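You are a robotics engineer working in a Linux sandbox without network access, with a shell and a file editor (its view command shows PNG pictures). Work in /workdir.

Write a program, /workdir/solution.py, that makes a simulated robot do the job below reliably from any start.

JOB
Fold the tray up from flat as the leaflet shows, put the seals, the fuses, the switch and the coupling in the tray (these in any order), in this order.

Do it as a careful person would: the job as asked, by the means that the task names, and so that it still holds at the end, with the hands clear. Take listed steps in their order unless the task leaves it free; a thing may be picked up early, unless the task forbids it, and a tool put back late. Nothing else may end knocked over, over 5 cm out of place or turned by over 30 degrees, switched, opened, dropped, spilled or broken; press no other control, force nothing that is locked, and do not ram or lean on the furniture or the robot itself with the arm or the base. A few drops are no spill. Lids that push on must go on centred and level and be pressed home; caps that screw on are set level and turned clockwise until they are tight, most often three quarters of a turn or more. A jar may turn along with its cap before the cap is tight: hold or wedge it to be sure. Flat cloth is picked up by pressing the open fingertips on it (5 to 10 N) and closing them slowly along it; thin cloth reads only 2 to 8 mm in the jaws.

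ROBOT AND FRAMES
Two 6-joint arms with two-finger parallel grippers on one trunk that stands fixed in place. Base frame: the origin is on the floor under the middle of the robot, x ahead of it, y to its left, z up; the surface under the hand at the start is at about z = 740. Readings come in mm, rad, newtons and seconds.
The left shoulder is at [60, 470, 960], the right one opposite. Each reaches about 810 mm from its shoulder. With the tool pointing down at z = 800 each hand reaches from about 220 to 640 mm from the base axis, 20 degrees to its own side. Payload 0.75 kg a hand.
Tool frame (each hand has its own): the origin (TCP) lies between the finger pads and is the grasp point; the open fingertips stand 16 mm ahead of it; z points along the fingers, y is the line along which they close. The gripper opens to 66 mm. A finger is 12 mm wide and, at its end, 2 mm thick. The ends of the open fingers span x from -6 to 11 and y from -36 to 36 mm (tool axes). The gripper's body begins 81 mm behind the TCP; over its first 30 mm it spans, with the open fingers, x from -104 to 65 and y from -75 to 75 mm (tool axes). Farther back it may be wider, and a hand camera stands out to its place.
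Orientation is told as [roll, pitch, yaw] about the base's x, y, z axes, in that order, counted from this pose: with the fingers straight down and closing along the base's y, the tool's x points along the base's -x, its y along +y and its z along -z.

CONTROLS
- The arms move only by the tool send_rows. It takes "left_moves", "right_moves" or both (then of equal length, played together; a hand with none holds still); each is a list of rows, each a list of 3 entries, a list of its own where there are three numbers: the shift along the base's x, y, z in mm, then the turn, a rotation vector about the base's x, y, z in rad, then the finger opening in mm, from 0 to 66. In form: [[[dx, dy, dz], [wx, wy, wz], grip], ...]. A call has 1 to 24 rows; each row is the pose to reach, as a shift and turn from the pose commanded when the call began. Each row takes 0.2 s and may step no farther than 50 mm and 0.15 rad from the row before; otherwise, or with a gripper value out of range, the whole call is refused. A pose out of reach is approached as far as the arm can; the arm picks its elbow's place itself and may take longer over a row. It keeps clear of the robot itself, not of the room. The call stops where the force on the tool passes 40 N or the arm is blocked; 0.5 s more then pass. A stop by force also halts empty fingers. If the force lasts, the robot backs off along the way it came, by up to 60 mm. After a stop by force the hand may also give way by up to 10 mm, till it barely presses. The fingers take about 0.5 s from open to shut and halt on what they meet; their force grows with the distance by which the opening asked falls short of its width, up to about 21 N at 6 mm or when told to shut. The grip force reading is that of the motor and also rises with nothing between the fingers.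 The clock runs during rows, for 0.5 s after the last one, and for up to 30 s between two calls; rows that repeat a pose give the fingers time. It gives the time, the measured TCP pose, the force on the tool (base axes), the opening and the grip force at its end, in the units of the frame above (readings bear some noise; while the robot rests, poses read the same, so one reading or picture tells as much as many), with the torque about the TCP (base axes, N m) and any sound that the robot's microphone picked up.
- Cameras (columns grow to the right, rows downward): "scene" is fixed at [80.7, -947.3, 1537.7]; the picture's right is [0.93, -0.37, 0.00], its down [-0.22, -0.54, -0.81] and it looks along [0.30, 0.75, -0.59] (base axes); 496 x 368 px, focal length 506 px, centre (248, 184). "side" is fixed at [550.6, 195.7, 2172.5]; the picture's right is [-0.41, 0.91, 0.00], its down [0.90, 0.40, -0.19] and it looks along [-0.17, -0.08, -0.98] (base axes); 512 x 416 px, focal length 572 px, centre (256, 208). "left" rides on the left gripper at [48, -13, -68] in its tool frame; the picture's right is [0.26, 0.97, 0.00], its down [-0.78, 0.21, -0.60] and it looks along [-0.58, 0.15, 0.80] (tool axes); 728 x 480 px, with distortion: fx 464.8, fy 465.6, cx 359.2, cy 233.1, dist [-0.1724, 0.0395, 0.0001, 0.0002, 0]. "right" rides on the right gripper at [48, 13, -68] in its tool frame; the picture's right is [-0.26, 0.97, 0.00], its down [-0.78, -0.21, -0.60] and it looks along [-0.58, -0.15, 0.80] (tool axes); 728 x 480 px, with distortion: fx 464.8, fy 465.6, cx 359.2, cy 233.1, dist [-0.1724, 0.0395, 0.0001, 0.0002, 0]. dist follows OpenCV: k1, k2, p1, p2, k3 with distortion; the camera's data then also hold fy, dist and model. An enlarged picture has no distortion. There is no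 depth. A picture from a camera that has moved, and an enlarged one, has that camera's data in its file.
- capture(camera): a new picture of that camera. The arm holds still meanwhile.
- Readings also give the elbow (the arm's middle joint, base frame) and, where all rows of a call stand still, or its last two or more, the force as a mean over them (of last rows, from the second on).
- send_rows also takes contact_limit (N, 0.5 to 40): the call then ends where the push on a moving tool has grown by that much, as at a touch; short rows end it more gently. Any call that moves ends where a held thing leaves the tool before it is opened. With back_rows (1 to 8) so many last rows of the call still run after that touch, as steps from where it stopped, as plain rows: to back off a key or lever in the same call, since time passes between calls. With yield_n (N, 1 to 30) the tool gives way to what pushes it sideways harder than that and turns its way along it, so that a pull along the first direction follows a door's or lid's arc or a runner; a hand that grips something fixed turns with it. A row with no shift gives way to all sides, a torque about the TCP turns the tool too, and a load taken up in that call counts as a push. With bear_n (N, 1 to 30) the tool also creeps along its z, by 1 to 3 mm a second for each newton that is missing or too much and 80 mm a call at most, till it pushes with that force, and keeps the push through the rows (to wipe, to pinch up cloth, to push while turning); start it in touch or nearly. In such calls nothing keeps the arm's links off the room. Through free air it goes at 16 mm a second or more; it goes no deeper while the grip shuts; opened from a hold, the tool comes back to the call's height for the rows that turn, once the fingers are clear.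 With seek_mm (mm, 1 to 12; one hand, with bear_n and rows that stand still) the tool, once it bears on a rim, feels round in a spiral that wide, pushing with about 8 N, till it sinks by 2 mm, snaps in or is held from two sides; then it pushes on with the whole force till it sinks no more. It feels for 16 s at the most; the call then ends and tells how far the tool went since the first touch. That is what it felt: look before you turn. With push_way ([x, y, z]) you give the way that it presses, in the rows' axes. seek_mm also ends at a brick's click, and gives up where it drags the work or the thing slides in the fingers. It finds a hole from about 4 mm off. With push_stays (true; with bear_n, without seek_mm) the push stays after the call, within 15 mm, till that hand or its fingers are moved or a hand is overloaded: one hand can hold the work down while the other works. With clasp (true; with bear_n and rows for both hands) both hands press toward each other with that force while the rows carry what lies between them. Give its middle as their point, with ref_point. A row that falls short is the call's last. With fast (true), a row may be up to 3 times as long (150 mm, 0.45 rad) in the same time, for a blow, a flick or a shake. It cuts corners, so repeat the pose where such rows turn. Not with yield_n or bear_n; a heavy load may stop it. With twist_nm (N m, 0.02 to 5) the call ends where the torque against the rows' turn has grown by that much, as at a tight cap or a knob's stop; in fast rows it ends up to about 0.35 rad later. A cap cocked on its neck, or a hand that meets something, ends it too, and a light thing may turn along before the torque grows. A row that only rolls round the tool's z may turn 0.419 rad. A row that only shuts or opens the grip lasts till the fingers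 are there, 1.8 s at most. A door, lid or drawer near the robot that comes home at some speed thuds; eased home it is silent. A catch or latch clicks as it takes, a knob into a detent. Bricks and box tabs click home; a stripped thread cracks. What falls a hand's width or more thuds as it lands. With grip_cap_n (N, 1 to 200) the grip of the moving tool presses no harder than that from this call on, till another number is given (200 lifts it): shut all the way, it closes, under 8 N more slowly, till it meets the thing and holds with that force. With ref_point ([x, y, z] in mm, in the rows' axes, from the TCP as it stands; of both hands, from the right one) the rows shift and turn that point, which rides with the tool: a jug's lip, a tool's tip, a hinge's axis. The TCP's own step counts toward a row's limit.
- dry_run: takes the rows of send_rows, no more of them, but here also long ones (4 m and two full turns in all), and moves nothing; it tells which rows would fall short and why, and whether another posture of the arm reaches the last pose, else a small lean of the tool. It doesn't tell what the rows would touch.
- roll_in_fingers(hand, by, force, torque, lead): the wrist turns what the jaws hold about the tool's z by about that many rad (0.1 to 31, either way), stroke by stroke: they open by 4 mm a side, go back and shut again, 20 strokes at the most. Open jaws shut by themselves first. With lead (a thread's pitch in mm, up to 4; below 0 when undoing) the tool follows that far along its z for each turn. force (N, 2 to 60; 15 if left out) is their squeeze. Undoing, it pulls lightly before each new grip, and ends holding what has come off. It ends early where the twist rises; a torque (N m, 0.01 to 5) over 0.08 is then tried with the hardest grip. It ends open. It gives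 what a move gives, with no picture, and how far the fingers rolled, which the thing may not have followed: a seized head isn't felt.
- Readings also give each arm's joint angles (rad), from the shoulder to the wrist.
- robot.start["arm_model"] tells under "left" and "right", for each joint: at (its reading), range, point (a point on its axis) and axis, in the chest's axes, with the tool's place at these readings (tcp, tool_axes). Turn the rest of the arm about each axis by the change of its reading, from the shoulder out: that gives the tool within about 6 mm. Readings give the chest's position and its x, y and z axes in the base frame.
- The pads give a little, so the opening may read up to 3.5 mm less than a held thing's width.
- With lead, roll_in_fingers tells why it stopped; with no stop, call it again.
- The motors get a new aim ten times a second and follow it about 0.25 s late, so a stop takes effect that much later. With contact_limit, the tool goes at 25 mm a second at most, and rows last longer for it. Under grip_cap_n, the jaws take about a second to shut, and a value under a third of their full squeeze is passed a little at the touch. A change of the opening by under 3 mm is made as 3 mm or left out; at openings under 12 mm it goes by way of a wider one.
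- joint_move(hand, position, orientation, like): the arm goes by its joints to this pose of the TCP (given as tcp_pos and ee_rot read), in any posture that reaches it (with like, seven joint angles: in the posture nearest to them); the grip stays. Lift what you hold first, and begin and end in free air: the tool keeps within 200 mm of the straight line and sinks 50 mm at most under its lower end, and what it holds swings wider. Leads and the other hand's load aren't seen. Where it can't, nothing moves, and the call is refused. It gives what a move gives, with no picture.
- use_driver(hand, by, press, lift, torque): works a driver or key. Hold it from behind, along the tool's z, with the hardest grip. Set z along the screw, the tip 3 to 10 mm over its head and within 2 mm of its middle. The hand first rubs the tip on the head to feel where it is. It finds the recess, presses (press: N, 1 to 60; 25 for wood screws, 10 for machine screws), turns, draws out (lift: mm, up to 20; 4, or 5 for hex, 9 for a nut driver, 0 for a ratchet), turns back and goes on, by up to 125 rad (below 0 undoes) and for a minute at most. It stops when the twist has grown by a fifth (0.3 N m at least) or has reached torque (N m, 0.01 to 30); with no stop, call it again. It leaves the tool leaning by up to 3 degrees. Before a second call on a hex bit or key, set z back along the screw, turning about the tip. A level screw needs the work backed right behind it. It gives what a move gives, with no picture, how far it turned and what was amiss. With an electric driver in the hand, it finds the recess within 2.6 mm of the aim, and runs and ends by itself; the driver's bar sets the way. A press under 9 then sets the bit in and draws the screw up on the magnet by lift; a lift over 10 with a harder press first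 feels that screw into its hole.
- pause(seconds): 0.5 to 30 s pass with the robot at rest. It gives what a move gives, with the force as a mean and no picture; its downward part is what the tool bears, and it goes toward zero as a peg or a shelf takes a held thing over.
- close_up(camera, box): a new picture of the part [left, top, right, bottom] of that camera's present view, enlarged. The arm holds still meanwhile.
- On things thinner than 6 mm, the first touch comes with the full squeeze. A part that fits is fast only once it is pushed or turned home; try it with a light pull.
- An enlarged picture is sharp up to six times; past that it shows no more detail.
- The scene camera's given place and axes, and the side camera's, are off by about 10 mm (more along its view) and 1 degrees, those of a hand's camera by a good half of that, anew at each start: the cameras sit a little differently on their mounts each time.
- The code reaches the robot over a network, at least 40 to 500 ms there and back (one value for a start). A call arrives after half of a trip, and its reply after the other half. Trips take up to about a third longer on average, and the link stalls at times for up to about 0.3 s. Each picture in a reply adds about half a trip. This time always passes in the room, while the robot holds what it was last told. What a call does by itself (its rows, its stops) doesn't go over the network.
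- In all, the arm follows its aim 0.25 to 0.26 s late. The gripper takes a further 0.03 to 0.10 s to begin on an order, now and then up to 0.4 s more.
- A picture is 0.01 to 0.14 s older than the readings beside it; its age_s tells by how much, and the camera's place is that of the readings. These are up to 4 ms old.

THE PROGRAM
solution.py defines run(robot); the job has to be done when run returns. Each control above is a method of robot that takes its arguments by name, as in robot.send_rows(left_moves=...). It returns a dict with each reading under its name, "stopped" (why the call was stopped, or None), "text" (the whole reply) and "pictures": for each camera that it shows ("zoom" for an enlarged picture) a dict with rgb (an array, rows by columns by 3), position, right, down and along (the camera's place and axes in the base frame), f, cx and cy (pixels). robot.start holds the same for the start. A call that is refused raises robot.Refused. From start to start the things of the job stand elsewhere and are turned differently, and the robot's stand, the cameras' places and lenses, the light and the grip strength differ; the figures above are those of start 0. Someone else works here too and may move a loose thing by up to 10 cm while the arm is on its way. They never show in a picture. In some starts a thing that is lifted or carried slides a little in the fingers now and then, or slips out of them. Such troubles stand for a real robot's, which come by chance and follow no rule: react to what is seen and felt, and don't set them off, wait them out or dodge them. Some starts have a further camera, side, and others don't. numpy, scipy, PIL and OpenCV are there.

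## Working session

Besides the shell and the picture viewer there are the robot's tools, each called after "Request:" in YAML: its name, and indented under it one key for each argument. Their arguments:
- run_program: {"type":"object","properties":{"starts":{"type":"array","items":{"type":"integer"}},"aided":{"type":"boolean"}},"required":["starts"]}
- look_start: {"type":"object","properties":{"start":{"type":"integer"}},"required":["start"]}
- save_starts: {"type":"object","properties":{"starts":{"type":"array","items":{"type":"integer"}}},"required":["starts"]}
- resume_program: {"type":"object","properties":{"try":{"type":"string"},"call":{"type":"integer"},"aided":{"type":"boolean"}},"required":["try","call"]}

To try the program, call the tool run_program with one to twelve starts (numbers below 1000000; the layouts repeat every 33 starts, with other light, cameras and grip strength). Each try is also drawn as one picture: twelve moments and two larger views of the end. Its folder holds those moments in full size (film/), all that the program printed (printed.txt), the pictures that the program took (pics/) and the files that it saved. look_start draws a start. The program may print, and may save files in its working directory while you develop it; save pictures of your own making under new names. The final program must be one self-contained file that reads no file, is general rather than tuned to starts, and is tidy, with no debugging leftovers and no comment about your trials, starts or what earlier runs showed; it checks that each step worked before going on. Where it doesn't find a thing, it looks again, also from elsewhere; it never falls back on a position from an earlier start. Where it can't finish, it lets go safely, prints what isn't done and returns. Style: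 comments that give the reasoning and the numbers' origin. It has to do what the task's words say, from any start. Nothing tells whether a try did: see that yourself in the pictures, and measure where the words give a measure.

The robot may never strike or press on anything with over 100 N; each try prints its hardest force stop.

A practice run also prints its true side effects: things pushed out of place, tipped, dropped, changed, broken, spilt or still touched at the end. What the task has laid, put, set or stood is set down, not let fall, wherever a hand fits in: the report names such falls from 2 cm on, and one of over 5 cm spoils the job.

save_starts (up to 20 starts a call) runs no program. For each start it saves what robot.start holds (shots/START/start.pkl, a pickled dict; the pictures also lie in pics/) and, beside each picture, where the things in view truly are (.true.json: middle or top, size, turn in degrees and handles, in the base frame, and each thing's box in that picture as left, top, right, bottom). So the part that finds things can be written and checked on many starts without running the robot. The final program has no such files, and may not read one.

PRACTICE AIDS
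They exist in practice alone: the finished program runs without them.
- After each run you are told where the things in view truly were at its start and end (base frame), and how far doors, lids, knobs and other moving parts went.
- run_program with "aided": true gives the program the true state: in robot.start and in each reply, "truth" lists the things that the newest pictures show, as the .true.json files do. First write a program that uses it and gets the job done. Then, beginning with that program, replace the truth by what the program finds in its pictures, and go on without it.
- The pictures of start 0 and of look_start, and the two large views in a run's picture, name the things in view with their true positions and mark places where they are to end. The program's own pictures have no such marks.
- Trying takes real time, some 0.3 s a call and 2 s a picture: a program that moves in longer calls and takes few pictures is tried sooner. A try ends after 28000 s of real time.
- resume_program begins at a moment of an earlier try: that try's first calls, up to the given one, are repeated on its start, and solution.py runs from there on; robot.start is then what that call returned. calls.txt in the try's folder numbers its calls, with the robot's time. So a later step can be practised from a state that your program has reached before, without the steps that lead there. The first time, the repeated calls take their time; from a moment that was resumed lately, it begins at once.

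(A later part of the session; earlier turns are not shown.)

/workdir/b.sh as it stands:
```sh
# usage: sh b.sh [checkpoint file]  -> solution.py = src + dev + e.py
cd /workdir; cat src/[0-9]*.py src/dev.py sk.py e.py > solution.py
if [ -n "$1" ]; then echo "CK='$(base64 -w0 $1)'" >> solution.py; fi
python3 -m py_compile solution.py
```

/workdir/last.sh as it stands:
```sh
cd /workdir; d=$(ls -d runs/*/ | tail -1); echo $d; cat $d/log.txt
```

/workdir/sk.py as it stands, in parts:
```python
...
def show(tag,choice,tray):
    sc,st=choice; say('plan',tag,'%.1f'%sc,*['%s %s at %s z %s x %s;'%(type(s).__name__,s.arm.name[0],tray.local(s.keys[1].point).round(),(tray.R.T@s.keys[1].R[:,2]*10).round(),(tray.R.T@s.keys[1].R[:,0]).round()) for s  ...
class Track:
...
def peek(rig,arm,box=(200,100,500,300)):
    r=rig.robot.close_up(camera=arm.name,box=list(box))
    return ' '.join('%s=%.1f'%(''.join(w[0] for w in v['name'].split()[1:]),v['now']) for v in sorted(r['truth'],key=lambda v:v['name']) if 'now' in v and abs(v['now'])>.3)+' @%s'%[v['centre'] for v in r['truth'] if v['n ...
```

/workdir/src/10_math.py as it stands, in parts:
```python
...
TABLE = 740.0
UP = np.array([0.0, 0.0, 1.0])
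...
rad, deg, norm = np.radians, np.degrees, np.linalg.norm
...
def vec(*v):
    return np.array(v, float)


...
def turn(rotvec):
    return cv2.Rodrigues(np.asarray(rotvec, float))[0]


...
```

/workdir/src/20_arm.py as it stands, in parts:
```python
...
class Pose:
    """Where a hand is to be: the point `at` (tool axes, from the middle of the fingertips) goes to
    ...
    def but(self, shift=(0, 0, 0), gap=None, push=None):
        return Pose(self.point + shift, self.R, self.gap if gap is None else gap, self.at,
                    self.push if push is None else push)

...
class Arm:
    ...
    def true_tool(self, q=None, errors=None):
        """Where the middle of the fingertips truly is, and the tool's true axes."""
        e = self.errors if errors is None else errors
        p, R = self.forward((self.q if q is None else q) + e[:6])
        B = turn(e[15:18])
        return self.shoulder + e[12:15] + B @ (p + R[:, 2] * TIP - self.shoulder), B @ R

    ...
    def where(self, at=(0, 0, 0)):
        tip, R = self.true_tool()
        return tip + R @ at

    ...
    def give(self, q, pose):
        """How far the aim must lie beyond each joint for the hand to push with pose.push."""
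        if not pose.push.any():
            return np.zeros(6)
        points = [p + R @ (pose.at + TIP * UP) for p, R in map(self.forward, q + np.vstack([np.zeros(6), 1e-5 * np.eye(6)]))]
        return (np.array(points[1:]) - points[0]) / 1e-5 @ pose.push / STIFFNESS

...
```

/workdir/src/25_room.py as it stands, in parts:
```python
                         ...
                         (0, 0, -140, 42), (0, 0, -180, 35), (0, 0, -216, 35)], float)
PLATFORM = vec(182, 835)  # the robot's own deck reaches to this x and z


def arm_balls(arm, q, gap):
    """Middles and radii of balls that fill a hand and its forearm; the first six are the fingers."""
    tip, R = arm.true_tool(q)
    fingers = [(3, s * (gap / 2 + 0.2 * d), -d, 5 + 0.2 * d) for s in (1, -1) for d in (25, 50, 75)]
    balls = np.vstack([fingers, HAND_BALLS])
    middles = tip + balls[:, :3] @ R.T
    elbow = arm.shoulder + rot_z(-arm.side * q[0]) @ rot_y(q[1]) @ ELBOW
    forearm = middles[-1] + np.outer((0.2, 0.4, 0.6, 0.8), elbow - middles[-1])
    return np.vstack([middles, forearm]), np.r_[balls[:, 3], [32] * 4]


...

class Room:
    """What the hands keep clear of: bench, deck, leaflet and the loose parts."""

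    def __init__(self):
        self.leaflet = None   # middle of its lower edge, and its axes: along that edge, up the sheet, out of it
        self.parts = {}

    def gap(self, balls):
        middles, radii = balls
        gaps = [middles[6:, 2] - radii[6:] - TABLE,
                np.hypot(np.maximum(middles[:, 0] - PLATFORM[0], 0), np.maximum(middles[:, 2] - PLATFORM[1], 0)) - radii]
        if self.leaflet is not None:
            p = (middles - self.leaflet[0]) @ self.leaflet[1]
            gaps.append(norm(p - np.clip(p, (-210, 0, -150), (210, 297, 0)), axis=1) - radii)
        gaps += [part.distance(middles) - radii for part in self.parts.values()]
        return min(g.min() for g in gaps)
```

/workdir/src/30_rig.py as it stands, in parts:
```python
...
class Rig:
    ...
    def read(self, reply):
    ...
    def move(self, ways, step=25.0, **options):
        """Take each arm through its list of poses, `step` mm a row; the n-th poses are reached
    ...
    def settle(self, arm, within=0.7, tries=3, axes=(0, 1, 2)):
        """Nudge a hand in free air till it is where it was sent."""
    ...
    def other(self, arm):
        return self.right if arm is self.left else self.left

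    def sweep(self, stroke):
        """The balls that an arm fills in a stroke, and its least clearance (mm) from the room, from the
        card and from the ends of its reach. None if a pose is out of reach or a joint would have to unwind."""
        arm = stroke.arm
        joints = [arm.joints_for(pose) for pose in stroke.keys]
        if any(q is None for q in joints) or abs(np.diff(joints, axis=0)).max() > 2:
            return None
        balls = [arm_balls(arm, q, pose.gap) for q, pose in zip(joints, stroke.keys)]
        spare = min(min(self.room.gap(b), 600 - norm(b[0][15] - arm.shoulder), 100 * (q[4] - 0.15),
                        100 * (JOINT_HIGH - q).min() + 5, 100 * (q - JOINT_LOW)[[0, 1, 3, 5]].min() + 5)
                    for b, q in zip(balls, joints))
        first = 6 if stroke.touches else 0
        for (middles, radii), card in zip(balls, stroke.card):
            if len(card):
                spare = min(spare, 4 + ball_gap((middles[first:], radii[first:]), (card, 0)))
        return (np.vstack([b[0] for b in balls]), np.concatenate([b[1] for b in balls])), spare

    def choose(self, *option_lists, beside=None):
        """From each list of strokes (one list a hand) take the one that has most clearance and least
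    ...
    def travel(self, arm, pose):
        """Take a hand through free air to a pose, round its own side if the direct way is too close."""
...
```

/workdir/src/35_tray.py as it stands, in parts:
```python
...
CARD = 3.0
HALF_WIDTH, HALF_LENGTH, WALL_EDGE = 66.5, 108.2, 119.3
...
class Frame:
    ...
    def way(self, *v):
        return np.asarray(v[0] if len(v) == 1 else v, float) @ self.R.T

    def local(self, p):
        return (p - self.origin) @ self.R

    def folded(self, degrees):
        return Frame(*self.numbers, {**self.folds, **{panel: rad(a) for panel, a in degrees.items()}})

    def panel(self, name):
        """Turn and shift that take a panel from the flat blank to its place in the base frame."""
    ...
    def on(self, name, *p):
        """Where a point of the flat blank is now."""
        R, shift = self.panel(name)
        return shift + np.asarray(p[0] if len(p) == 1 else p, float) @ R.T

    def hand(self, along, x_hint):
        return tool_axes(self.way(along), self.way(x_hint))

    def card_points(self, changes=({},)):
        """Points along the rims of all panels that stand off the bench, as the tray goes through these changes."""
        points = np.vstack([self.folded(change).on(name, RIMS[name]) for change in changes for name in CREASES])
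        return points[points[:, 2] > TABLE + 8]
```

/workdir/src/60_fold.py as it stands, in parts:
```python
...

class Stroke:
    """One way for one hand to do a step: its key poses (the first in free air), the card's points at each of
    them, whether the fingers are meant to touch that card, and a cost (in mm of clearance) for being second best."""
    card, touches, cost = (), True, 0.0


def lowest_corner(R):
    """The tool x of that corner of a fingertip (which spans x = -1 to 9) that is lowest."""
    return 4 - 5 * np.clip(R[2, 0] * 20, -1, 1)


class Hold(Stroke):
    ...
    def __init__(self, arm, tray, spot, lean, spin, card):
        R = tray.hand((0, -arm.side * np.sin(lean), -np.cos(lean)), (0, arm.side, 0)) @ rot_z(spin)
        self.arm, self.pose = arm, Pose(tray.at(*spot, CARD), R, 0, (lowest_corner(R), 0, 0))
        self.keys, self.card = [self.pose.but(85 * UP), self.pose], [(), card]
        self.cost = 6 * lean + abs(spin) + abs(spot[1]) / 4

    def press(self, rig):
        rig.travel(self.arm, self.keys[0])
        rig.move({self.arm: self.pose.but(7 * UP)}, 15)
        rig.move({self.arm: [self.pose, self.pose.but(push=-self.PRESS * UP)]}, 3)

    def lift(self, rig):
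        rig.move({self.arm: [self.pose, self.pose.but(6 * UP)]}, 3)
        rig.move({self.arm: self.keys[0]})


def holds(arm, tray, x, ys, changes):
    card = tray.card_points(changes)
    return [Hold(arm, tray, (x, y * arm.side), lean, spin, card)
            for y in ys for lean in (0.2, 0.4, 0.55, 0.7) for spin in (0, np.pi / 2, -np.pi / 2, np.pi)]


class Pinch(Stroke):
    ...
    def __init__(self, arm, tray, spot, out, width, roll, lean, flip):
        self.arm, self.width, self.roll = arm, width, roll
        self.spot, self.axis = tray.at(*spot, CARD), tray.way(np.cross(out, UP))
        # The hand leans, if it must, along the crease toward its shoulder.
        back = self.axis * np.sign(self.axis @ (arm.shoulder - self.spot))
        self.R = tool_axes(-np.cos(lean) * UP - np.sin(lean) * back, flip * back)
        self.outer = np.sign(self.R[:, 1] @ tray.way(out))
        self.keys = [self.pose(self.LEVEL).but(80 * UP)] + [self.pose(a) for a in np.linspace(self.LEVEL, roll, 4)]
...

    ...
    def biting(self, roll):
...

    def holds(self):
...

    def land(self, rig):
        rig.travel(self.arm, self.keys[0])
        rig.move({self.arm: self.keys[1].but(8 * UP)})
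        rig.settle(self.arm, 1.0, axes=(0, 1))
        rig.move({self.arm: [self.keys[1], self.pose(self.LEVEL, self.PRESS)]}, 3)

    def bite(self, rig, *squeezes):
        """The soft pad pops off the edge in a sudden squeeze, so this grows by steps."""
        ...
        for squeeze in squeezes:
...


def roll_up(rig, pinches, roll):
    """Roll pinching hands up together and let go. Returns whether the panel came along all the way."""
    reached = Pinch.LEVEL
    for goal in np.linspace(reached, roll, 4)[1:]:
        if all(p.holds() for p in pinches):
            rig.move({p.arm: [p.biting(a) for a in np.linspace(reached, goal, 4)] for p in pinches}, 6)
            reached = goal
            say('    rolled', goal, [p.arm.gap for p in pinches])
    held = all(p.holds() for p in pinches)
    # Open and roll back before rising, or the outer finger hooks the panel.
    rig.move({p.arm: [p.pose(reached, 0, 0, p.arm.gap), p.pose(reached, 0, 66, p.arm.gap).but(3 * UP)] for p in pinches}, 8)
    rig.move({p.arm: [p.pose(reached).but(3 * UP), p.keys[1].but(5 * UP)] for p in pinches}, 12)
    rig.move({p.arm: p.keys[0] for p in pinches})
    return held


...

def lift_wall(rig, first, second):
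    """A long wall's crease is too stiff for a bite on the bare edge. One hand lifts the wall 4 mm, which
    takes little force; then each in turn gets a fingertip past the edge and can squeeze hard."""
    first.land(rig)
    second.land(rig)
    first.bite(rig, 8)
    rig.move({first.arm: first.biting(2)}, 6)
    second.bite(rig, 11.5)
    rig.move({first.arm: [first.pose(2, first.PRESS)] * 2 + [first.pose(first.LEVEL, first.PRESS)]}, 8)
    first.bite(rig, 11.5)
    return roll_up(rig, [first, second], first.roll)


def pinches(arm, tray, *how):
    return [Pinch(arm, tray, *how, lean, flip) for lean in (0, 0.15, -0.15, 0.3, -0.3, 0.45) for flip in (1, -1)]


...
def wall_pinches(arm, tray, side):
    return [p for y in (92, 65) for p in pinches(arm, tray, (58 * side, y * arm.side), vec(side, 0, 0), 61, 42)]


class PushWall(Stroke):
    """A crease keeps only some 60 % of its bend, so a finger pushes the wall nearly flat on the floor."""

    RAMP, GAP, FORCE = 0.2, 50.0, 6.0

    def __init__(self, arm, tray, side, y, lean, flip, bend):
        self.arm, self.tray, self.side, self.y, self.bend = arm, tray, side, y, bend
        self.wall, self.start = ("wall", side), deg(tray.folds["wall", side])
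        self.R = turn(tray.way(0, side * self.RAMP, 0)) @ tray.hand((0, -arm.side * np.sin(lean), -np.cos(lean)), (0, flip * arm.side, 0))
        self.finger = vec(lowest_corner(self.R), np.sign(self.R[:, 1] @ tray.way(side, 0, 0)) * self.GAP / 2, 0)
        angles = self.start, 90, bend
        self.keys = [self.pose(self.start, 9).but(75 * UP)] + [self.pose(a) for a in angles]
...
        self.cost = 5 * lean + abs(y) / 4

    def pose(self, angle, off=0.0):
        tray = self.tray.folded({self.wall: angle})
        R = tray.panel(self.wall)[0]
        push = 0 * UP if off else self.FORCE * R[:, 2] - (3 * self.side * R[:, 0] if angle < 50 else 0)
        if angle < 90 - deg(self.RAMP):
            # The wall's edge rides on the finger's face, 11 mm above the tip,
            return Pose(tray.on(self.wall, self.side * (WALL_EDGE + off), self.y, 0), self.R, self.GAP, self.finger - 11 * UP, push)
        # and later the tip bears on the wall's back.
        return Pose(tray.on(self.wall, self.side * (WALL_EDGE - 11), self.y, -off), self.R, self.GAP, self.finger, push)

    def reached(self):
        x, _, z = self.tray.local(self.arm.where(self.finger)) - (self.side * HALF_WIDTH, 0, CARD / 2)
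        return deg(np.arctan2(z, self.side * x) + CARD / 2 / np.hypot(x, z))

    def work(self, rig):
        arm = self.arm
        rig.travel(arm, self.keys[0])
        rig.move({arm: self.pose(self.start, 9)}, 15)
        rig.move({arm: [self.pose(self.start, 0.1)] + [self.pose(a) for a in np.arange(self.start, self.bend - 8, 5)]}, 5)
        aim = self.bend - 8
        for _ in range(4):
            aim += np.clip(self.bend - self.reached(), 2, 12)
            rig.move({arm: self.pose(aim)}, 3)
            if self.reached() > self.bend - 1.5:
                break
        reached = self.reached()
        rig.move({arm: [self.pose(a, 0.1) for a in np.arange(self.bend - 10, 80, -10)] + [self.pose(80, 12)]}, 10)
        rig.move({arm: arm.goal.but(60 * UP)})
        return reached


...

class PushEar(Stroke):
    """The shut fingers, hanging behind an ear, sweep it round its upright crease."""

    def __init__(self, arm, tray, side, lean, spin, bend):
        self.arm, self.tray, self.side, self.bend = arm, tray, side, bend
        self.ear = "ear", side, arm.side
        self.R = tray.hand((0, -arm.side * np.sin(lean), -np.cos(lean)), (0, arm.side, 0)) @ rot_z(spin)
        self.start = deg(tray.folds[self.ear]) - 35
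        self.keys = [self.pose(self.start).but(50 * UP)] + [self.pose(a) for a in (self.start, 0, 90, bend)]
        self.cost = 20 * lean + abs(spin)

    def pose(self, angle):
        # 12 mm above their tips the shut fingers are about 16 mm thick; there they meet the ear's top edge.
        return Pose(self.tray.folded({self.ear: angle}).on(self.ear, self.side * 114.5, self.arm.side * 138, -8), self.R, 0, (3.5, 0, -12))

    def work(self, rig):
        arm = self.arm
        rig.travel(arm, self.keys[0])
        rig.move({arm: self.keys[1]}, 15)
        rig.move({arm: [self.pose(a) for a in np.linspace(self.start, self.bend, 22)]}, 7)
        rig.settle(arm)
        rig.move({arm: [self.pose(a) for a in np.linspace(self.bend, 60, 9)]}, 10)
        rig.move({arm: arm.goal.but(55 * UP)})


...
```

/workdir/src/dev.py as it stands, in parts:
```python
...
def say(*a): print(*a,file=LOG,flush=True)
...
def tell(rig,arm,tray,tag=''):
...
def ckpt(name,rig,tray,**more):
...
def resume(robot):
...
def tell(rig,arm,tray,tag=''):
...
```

Request:
run_program:
  starts: [7]
  aided: true

```text
start 7: the program ran to its end; ended at 69 s after 41 calls; force stops 0; side effects: none; picture: runs/036_start7/film.png
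truly, at the start (base frame, mm): tray middle [509.0, 64.0, 741.0], turned -97.0 degrees; seals middle [320.0, 360.0, 751.0], turned 140.0 degrees; tray inside top [513.0, 64.0, 743.0], turned -97.0 degrees; fuses middle [399.0, -297.0, 750.0], turned -136.0 degrees; switch middle [491.0, 448.0, 752.0], turned -87.0 degrees; coupling middle [621.0, -264.0, 755.0], turned -29.0 degrees; tray right front ear middle [401.0, -57.0, 741.0], turned to 0.0 degrees (shut 90.0, open 0.0); tray right wall top middle [489.0, -99.0, 741.0], turned to 0.0 degrees (shut 90.0, open 0.0); tray right inner wall middle [485.0, -128.0, 741.0], turned to 0.0 degrees (shut 90.0, open 0.0); tray right outer wall middle [492.0, -69.0, 741.0], turned to 0.0 degrees (shut 90.0, open 0.0); tray left front ear middle [435.0, 209.0, 741.0], turned to 0.0 degrees (shut 90.0, open 0.0); tray front wall middle [417.0, 76.0, 741.0], turned to 0.0 degrees (shut 90.0, open 0.0); tray left outer wall middle [527.0, 198.0, 741.0], turned to 0.0 degrees (shut 90.0, open 0.0); tray left wall top middle [530.0, 228.0, 741.0], turned to 0.0 degrees (shut 90.0, open 0.0); tray left inner wall middle [534.0, 257.0, 741.0], turned to 0.0 degrees (shut 90.0, open 0.0); tray right back ear middle [584.0, -81.0, 741.0], turned to 0.0 degrees (shut 90.0, open 0.0)
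truly, at the end (base frame, mm): tray middle [509.0, 64.0, 741.0], turned -97.0 degrees; seals middle [320.0, 360.0, 751.0], turned 140.0 degrees; tray inside top [513.0, 64.0, 743.0], turned -97.0 degrees; fuses middle [399.0, -297.0, 750.0], turned -136.0 degrees; switch middle [491.0, 448.0, 752.0], turned -87.0 degrees; coupling middle [621.0, -264.0, 755.0], turned -29.0 degrees; tray left front ear middle [435.0, 209.0, 741.0], turned to 0.0 degrees (shut 90.0, open 0.0); tray front wall middle [417.0, 76.0, 741.0], turned to 0.0 degrees (shut 90.0, open 0.0); tray left outer wall middle [527.0, 198.0, 741.0], turned to 0.0 degrees (shut 90.0, open 0.0); tray left wall top middle [530.0, 228.0, 741.0], turned to 0.0 degrees (shut 90.0, open 0.0); tray left inner wall middle [534.0, 257.0, 741.0], turned to 0.0 degrees (shut 90.0, open 0.0); tray right front ear middle [401.0, -57.0, 741.0], turned to 0.0 degrees (shut 90.0, open 0.0); tray right inner wall middle [485.0, -128.0, 741.0], turned to 0.0 degrees (shut 90.0, open 0.0); tray right wall top middle [489.0, -99.0, 741.0], turned to 0.0 degrees (shut 90.0, open 0.0); tray left back ear middle [618.0, 186.0, 741.0], turned to 0.0 degrees (shut 90.0, open 0.0); tray right outer wall middle [492.0, -69.0, 741.0], turned to 0.0 degrees (shut 90.0, open 0.0)
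truly, parts that move: tray right front ear turns from 90 (shut) to 0 (open) degrees: 0 at the start, 0 to 0 on the way, 0 at the end; tray right wall top turns from 90 (shut) to 0 (open) degrees: 0 at the start, 0 to 0 on the way, 0 at the end; tray right inner wall turns from 90 (shut) to 0 (open) degrees: 0 at the start, 0 to 0 on the way, 0 at the end; tray right outer wall turns from 90 (shut) to 0 (open) degrees: 0 at the start, 0 to 0 on the way, 0 at the end; tray left front ear turns from 90 (shut) to 0 (open) degrees: 0 at the start, 0 to 0 on the way, 0 at the end; tray front wall turns from 90 (shut) to 0 (open) degrees: 0 at the start, 0 to 0 on the way, 0 at the end; tray left outer wall turns from 90 (shut) to 0 (open) degrees: 0 at the start, 0 to 0 on the way, 0 at the end; tray left wall top turns from 90 (shut) to 0 (open) degrees: 0 at the start, 0 to 0 on the way, 0 at the end
```

```bash
cd /workdir; sh last.sh | cut -c1-900
```

```text
runs/036_start7/
{'stopped': None, 'text': "right hand would fall short: row 17, 18, 19, 20, 21, 22, 23, 24 (row 17: the arm would meet the robot's body; short by 4.0 mm and 0.0 rad; no clear posture reaches the last pose from here)", 'right hand would fall short': "row 17, 18, 19, 20, 21, 22, 23, 24 (row 17: the arm would meet the robot's body; short by 4.0 mm and 0.0 rad; no clear posture reaches the last pose from here)", 'truth': [{'name': 'tray', 'centre': [509.0, 64.0, 741.0], 'size': [216.0, 133.0, 3.0], 'yaw': -97.0, 'tilt': 0, 'foot_top_z': [740.0, 743.0]}, {'name': 'seals', 'centre': [320.0, 360.0, 751.0], 'size': [70.0, 45.0, 22.0], 'yaw': 140.0, 'tilt': 0, 'foot_top_z': [740.0, 762.0]}, {'name': 'tray inside', 'top': [513.0, 64.0, 743.0], 'size': [172.0, 106.0], 'yaw': -97.0}, {'name': 'fuses', 'centre':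 [399.0, -297.0, 750.0], 'size': [55.0, 34.0, 20.0], 'yaw': -136.0, 'tilt': 0, 'foot_top_z
rail x 16 (np.float64(249.0), '-1(ball 5)') 
rail x flip 16 (np.float64(249.0), '-1(ball 2)') 
rail x z+15 19 (np.float64(231.0), '-19(ball 5)') 
rail x z+30 19 (np.float64(231.0), '-9(ball 4)') 
cam to deck 19 (np.float64(231.0), '-16(ball 12)') 
bracket to deck 23 (np.float64(207.0), '1(ball 5)') 
lean .2 to deck 13 (np.float64(267.0), '-10(ball 6)') 
lean y .45 16 (np.float64(249.0), '-6(ball 9)') 
rail 45 18 (np.float64(237.0), '-1(ball 12)') 
cams in None dy -26.0 mygap -58 every row is in reach
lean .3 cams in None dy -26.0 mygap -61 every row is in reach
lean .5 cams in None dy -26.0 mygap -44 every row is in reach
lean .5 brackets in None dy -26.0 mygap -34 every row is in reach
lean .5 rails in no
lean .45 cams in dx60 None dy -26.0 mygap -19 every row is in reach
lean .45 cam/bracket dx100 None dy -26.0 mygap 0 every row is in reach
lean .45 cam/rail dx100 None dy -26.0 mygap 8 every row is in reach
```

```bash
cd /workdir
python3 - <<'E'
s=open('src/60_fold.py').read()
a=s.index('def lift_wall('); b=s.index('def pinches(')
s=s[:a]+s[b:]
s=s.replace("return [p for y in (92, 65) for p in pinches(arm, tray, (58 * side, y * arm.side), vec(side, 0, 0), 61, 42)]","return [p for y in (10, 35) for p in pinches(arm, tray, (58 * side, y * arm.side), vec(side, 0, 0), 61, 2)]")
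a=s.index('class PushWall(Stroke):'); b=s.index('class PushEar(Stroke):')
s=s[:a]+'''class PushWall(Stroke):
    """One open finger, slanted like a ramp, takes a long wall round its crease."""

    RAMP, GAP = 0.2, 50.0
    FORCE, PRELOAD = 4.0, 7.0  # N: what bends the crease, and the push toward it that keeps the edge on the ramp

    def __init__(self, arm, tray, side, y, lean, flip, start, bend):
        self.arm, self.tray, self.side, self.y, self.start, self.bend = arm, tray, side, y, start, bend
        self.wall = "wall", side
        self.R = turn(tray.way(0, side * self.RAMP, 0)) @ tray.hand((0, -arm.side * np.sin(lean), -np.cos(lean)), (0, flip * arm.side, 0))
        self.finger = vec(lowest_corner(self.R), np.sign(self.R[:, 1] @ tray.way(side, 0, 0)) * self.GAP / 2, 0)
        self.depth = min(11, (WALL_EDGE - HALF_WIDTH) * np.sin(rad(start)))
        angles = np.linspace(start, bend, 4)
        self.keys = [self.pose(start, 9).but(75 * UP)] + [self.pose(a) for a in angles]
        self.card = [()] + [tray.card_points([{self.wall: a}]) for a in angles]
        self.cost = 10 * lean + abs(y) / 12

    def pose(self, angle, off=0.0):
        tray = self.tray.folded({self.wall: angle})
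        R = tray.panel(self.wall)[0]
        preload = self.PRELOAD * np.clip((60 - angle) / 25, 0, 1)
        push = 0 * UP if off else self.FORCE * min(1, angle / YIELD) * R[:, 2] - preload * self.side * R[:, 0]
        if angle < 90 - deg(self.RAMP):
            # The wall's edge rides on the finger's face, a little above the tip,
            return Pose(tray.on(self.wall, self.side * (WALL_EDGE + off), self.y, 0), self.R, self.GAP, self.finger - self.depth * UP, push)
        # and later the tip bears on the wall's back.
        return Pose(tray.on(self.wall, self.side * (WALL_EDGE - self.depth), self.y, -off), self.R, self.GAP, self.finger, push)

    def reached(self):
        x, _, z = self.tray.local(self.arm.where(self.finger)) - (self.side * HALF_WIDTH, 0, CARD / 2)
        return deg(np.arctan2(z, self.side * x) + CARD / 2 / np.hypot(x, z))

    def approach(self, rig):
        rig.travel(self.arm, self.keys[0])
        rig.move({self.arm: self.pose(self.start, 6).but(6 * UP)}, 15)
        rig.settle(self.arm, 1.0, axes=(0, 1))
        rig.move({self.arm: self.pose(self.start, 6).but(push=-3 * UP * (self.depth < 11))}, 3)

    def push(self, rig):
        arm = self.arm
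        rig.move({arm: [self.pose(self.start, 0.1), self.pose(self.start)]}, 2)
        tell(rig, arm, self.tray, 'in')
        rig.move({arm: [self.pose(a) for a in np.arange(self.start, self.bend - 8, 4)]}, 4)
        tell(rig, arm, self.tray, 'up')
        aim = self.bend - 8
        for _ in range(4 * (self.bend > 90)):
            aim += np.clip(self.bend - self.reached(), 2, 12)
            rig.move({arm: self.pose(aim)}, 3)
            if self.reached() > self.bend - 1.5:
                break
        say('    reached', self.reached())
        rest = kept(self.bend) - 8
        rig.move({arm: [self.pose(a, 0.1) for a in np.arange(self.bend - 10, rest, -10)] + [self.pose(rest, 12)]}, 10)
        rig.move({arm: arm.goal.but(60 * UP)})


def wall_pushes(arm, tray, side, start, bend):
    return [PushWall(arm, tray, side, y * arm.side, lean, flip, start, bend)
            for y in (45, 70, 92) for lean in (0.1, 0.3, 0.5) for flip in (1, -1)]


def lift_wall(rig, pinch, push):
    """A long wall's crease is too stiff for a pinch to bend for good. So the pinch lifts the edge only by
    4 mm, the other hand's finger gets under it, and the pinching hand goes on pinning the floor."""
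    push.approach(rig)
    pinch.land(rig)
    pinch.bite(rig, 8)
    rig.move({pinch.arm: pinch.biting(pinch.roll)}, 6)
    say('    lifted', pinch.arm.gap, peek(rig, pinch.arm, (100, 60, 660, 430)))
    rig.move({push.arm: [push.pose(push.start, 0.1), push.pose(push.start)]}, 2)
    rig.move({pinch.arm: [pinch.pose(pinch.roll, pinch.PRESS)] * 2})
    say('    under', peek(rig, push.arm, (100, 60, 660, 430)))
    push.push(rig)
    rig.move({pinch.arm: [pinch.pose(pinch.roll), pinch.pose(pinch.roll).but(6 * UP)]}, 3)
    rig.move({pinch.arm: pinch.keys[0]})


'''+s[b:]
s=s.replace('''        rig.move({arm: [self.pose(self.start, 0.1), self.pose(self.start)]}, 2)
        tell(rig, arm, self.tray, 'in')
''','''        rig.move({arm: self.pose(self.start)}, 2)
        tell(rig, arm, self.tray, 'in')
''')
s=s.replace("self.cost = 6 * lean + abs(spin) + abs(spot[1]) / 4","self.cost = 10 * lean + abs(spin) + abs(spot[1]) / 6")
s=s.replace("self.card, self.cost = [tray.card_points()] * 5, 20 * abs(lean)","self.card, self.cost = [tray.card_points()] * 5, 20 * abs(lean) + abs(spot[1]) / 12 * (roll < 5)")
s=s.replace('''class Stroke:''','''YIELD = 15.0  # degrees up to which a crease springs all the way back


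def kept(bend):
    """The angle that a crease keeps after it was bent this far."""
    return 0.62 * (bend - YIELD)


class Stroke:''')
s=s.replace("self.keys, self.card = [self.pose.but(85 * UP), self.pose], [(), card]","self.keys, self.card = [self.pose.but(85 * UP), self.pose.but(push=-self.PRESS * UP)], [(), card]")
s=s.replace("[self.pose(a) for a in np.linspace(self.LEVEL, roll, 4)]\n        self.card, self.cost","[self.pose(a, self.PRESS) for a in np.linspace(self.LEVEL, roll, 4)]\n        self.card, self.cost")
s=s.replace("rig.move({self.arm: self.keys[1].but(8 * UP)})","rig.move({self.arm: self.pose(self.LEVEL).but(8 * UP)})").replace("rig.move({self.arm: [self.keys[1], self.pose(self.LEVEL, self.PRESS)]}, 3)","rig.move({self.arm: [self.pose(self.LEVEL), self.keys[1]]}, 3)").replace("p.keys[1].but(5 * UP)]","p.pose(p.LEVEL).but(5 * UP)]")
open('src/60_fold.py','w').write(s)

s=open('src/25_room.py').read()
s=s.replace('''def arm_balls(arm, q, gap):
    """Middles and radii of balls that fill a hand and its forearm; the first six are the fingers."""
    tip, R = arm.true_tool(q)''','''def arm_balls(arm, q, gap, errors=None):
    """Middles and radii of balls that fill a hand and its forearm; the first six are the fingers."""
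    tip, R = arm.true_tool(q, errors)''')
s=s.replace('''class Room:''','''def deck_gap(balls):
    middles, radii = balls
    return (np.hypot(np.maximum(middles[:, 0] - DECK[0], 0), np.maximum(middles[:, 2] - DECK[1], 0)) - radii).min()


class Room:''').replace("PLATFORM = vec","DECK = vec")
s=s.replace('''        gaps = [middles[6:, 2] - radii[6:] - TABLE,
                np.hypot(np.maximum(middles[:, 0] - PLATFORM[0], 0), np.maximum(middles[:, 2] - PLATFORM[1], 0)) - radii]''','''        gaps = [middles[6:, 2] - radii[6:] - TABLE, deck_gap(balls)]''')
open('src/25_room.py','w').write(s)
s=open('src/30_rig.py').read()
s=s.replace('''        first = 6 if stroke.touches else 0
''','''        # The robot cuts a move short where the motors' aim, as it reckons it, comes near the deck.
        spare = min([spare] + [deck_gap(arm_balls(arm, q + arm.give(q, pose), pose.gap, np.zeros(18))) - 4
                               for q, pose in zip(joints, stroke.keys)])
        first = 6 if stroke.touches else 0
''')
open('src/30_rig.py','w').write(s)
E
cat > e.py <<'E'
def run(robot):
    rig,tray=resume(robot); L,R=rig.arms; now=Track(rig,tray); tray=now('start')
    def both(f): return max((rig.choose(*f(a,rig.other(a))) for a in rig.arms),key=lambda c:c[0])
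    for side in (1,-1):
        a,b=show('lift',both(lambda a,b:(wall_pinches(a,tray,side),wall_pushes(b,tray,side,4.5,65))),tray); lift_wall(rig,a,b); tray=now('lifted')
    ckpt('lifted',rig,tray,off=now.off)
    for side in (1,-1):
        if 'MOCK' in globals() or tray.folds['wall',side]<.1: tray=tray.folded({('wall',side):26})
        w,h=show('push',both(lambda a,b:(wall_pushes(a,tray,side,deg(tray.folds['wall',side]),160),holds(b,tray,-12*side,(10,30,50),[{('wall',side):a} for a in(90,125,160)]))),tray)
        h.press(rig); tell(rig,h.arm,tray,'hold'); w.approach(rig); w.push(rig); h.lift(rig); tray=now('wall')
        tray=tray.folded({('wall',side):88})
    ckpt('walls',rig,tray,off=now.off)
E
sh b.sh runs/020_start1/cal.ck; python3 mock.py 1 2>&1 | tail -3; grep plan /tmp/mk/log.txt
```

```text
mock ok: calls 101 t 188
plan lift 2.3 Pinch l at [58. 35.  3.] z [ -0.  -3. -10.] x [ 0. -1.  0.]; PushWall r at [119. -45.   4.] z [-2.  5. -9.] x [0. 1. 0.];
plan lift -11.5 Pinch r at [-58. -10.   3.] z [  0.   3. -10.] x [-0.  1.  0.]; PushWall l at [-119.   92.    4.] z [ 2. -3. -9.] x [-0. -1.  0.];
plan push 4.1 PushWall l at [115.  92.  23.] z [-2. -3. -9.] x [ 0. -1.  0.]; Hold r at [-12. -10.   3.] z [  0.   2. -10.] x [ 1. -0. -0.];
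plan push 4.4 PushWall l at [-115.   70.   23.] z [  2.  -1. -10.] x [-0. -1.  0.]; Hold r at [ 12. -10.   3.] z [-0.  5. -9.] x [-1. -0. -0.];
```

```bash
cd /workdir; ls; cat src/e.py
```

```text
__pycache__
a1.py
a2.py
a3.py
a4.py
a5.py
a6.py
a7.py
a8.py
b.sh
e.py
f1.py
f2.py
kin.py
last.sh
lay.py
lib0.py
mock.py
mont.py
my
off.py
p1.py
pics
runs
shots
sk.py
solution.py
src
start0
t.py
top.py
vis.py
```

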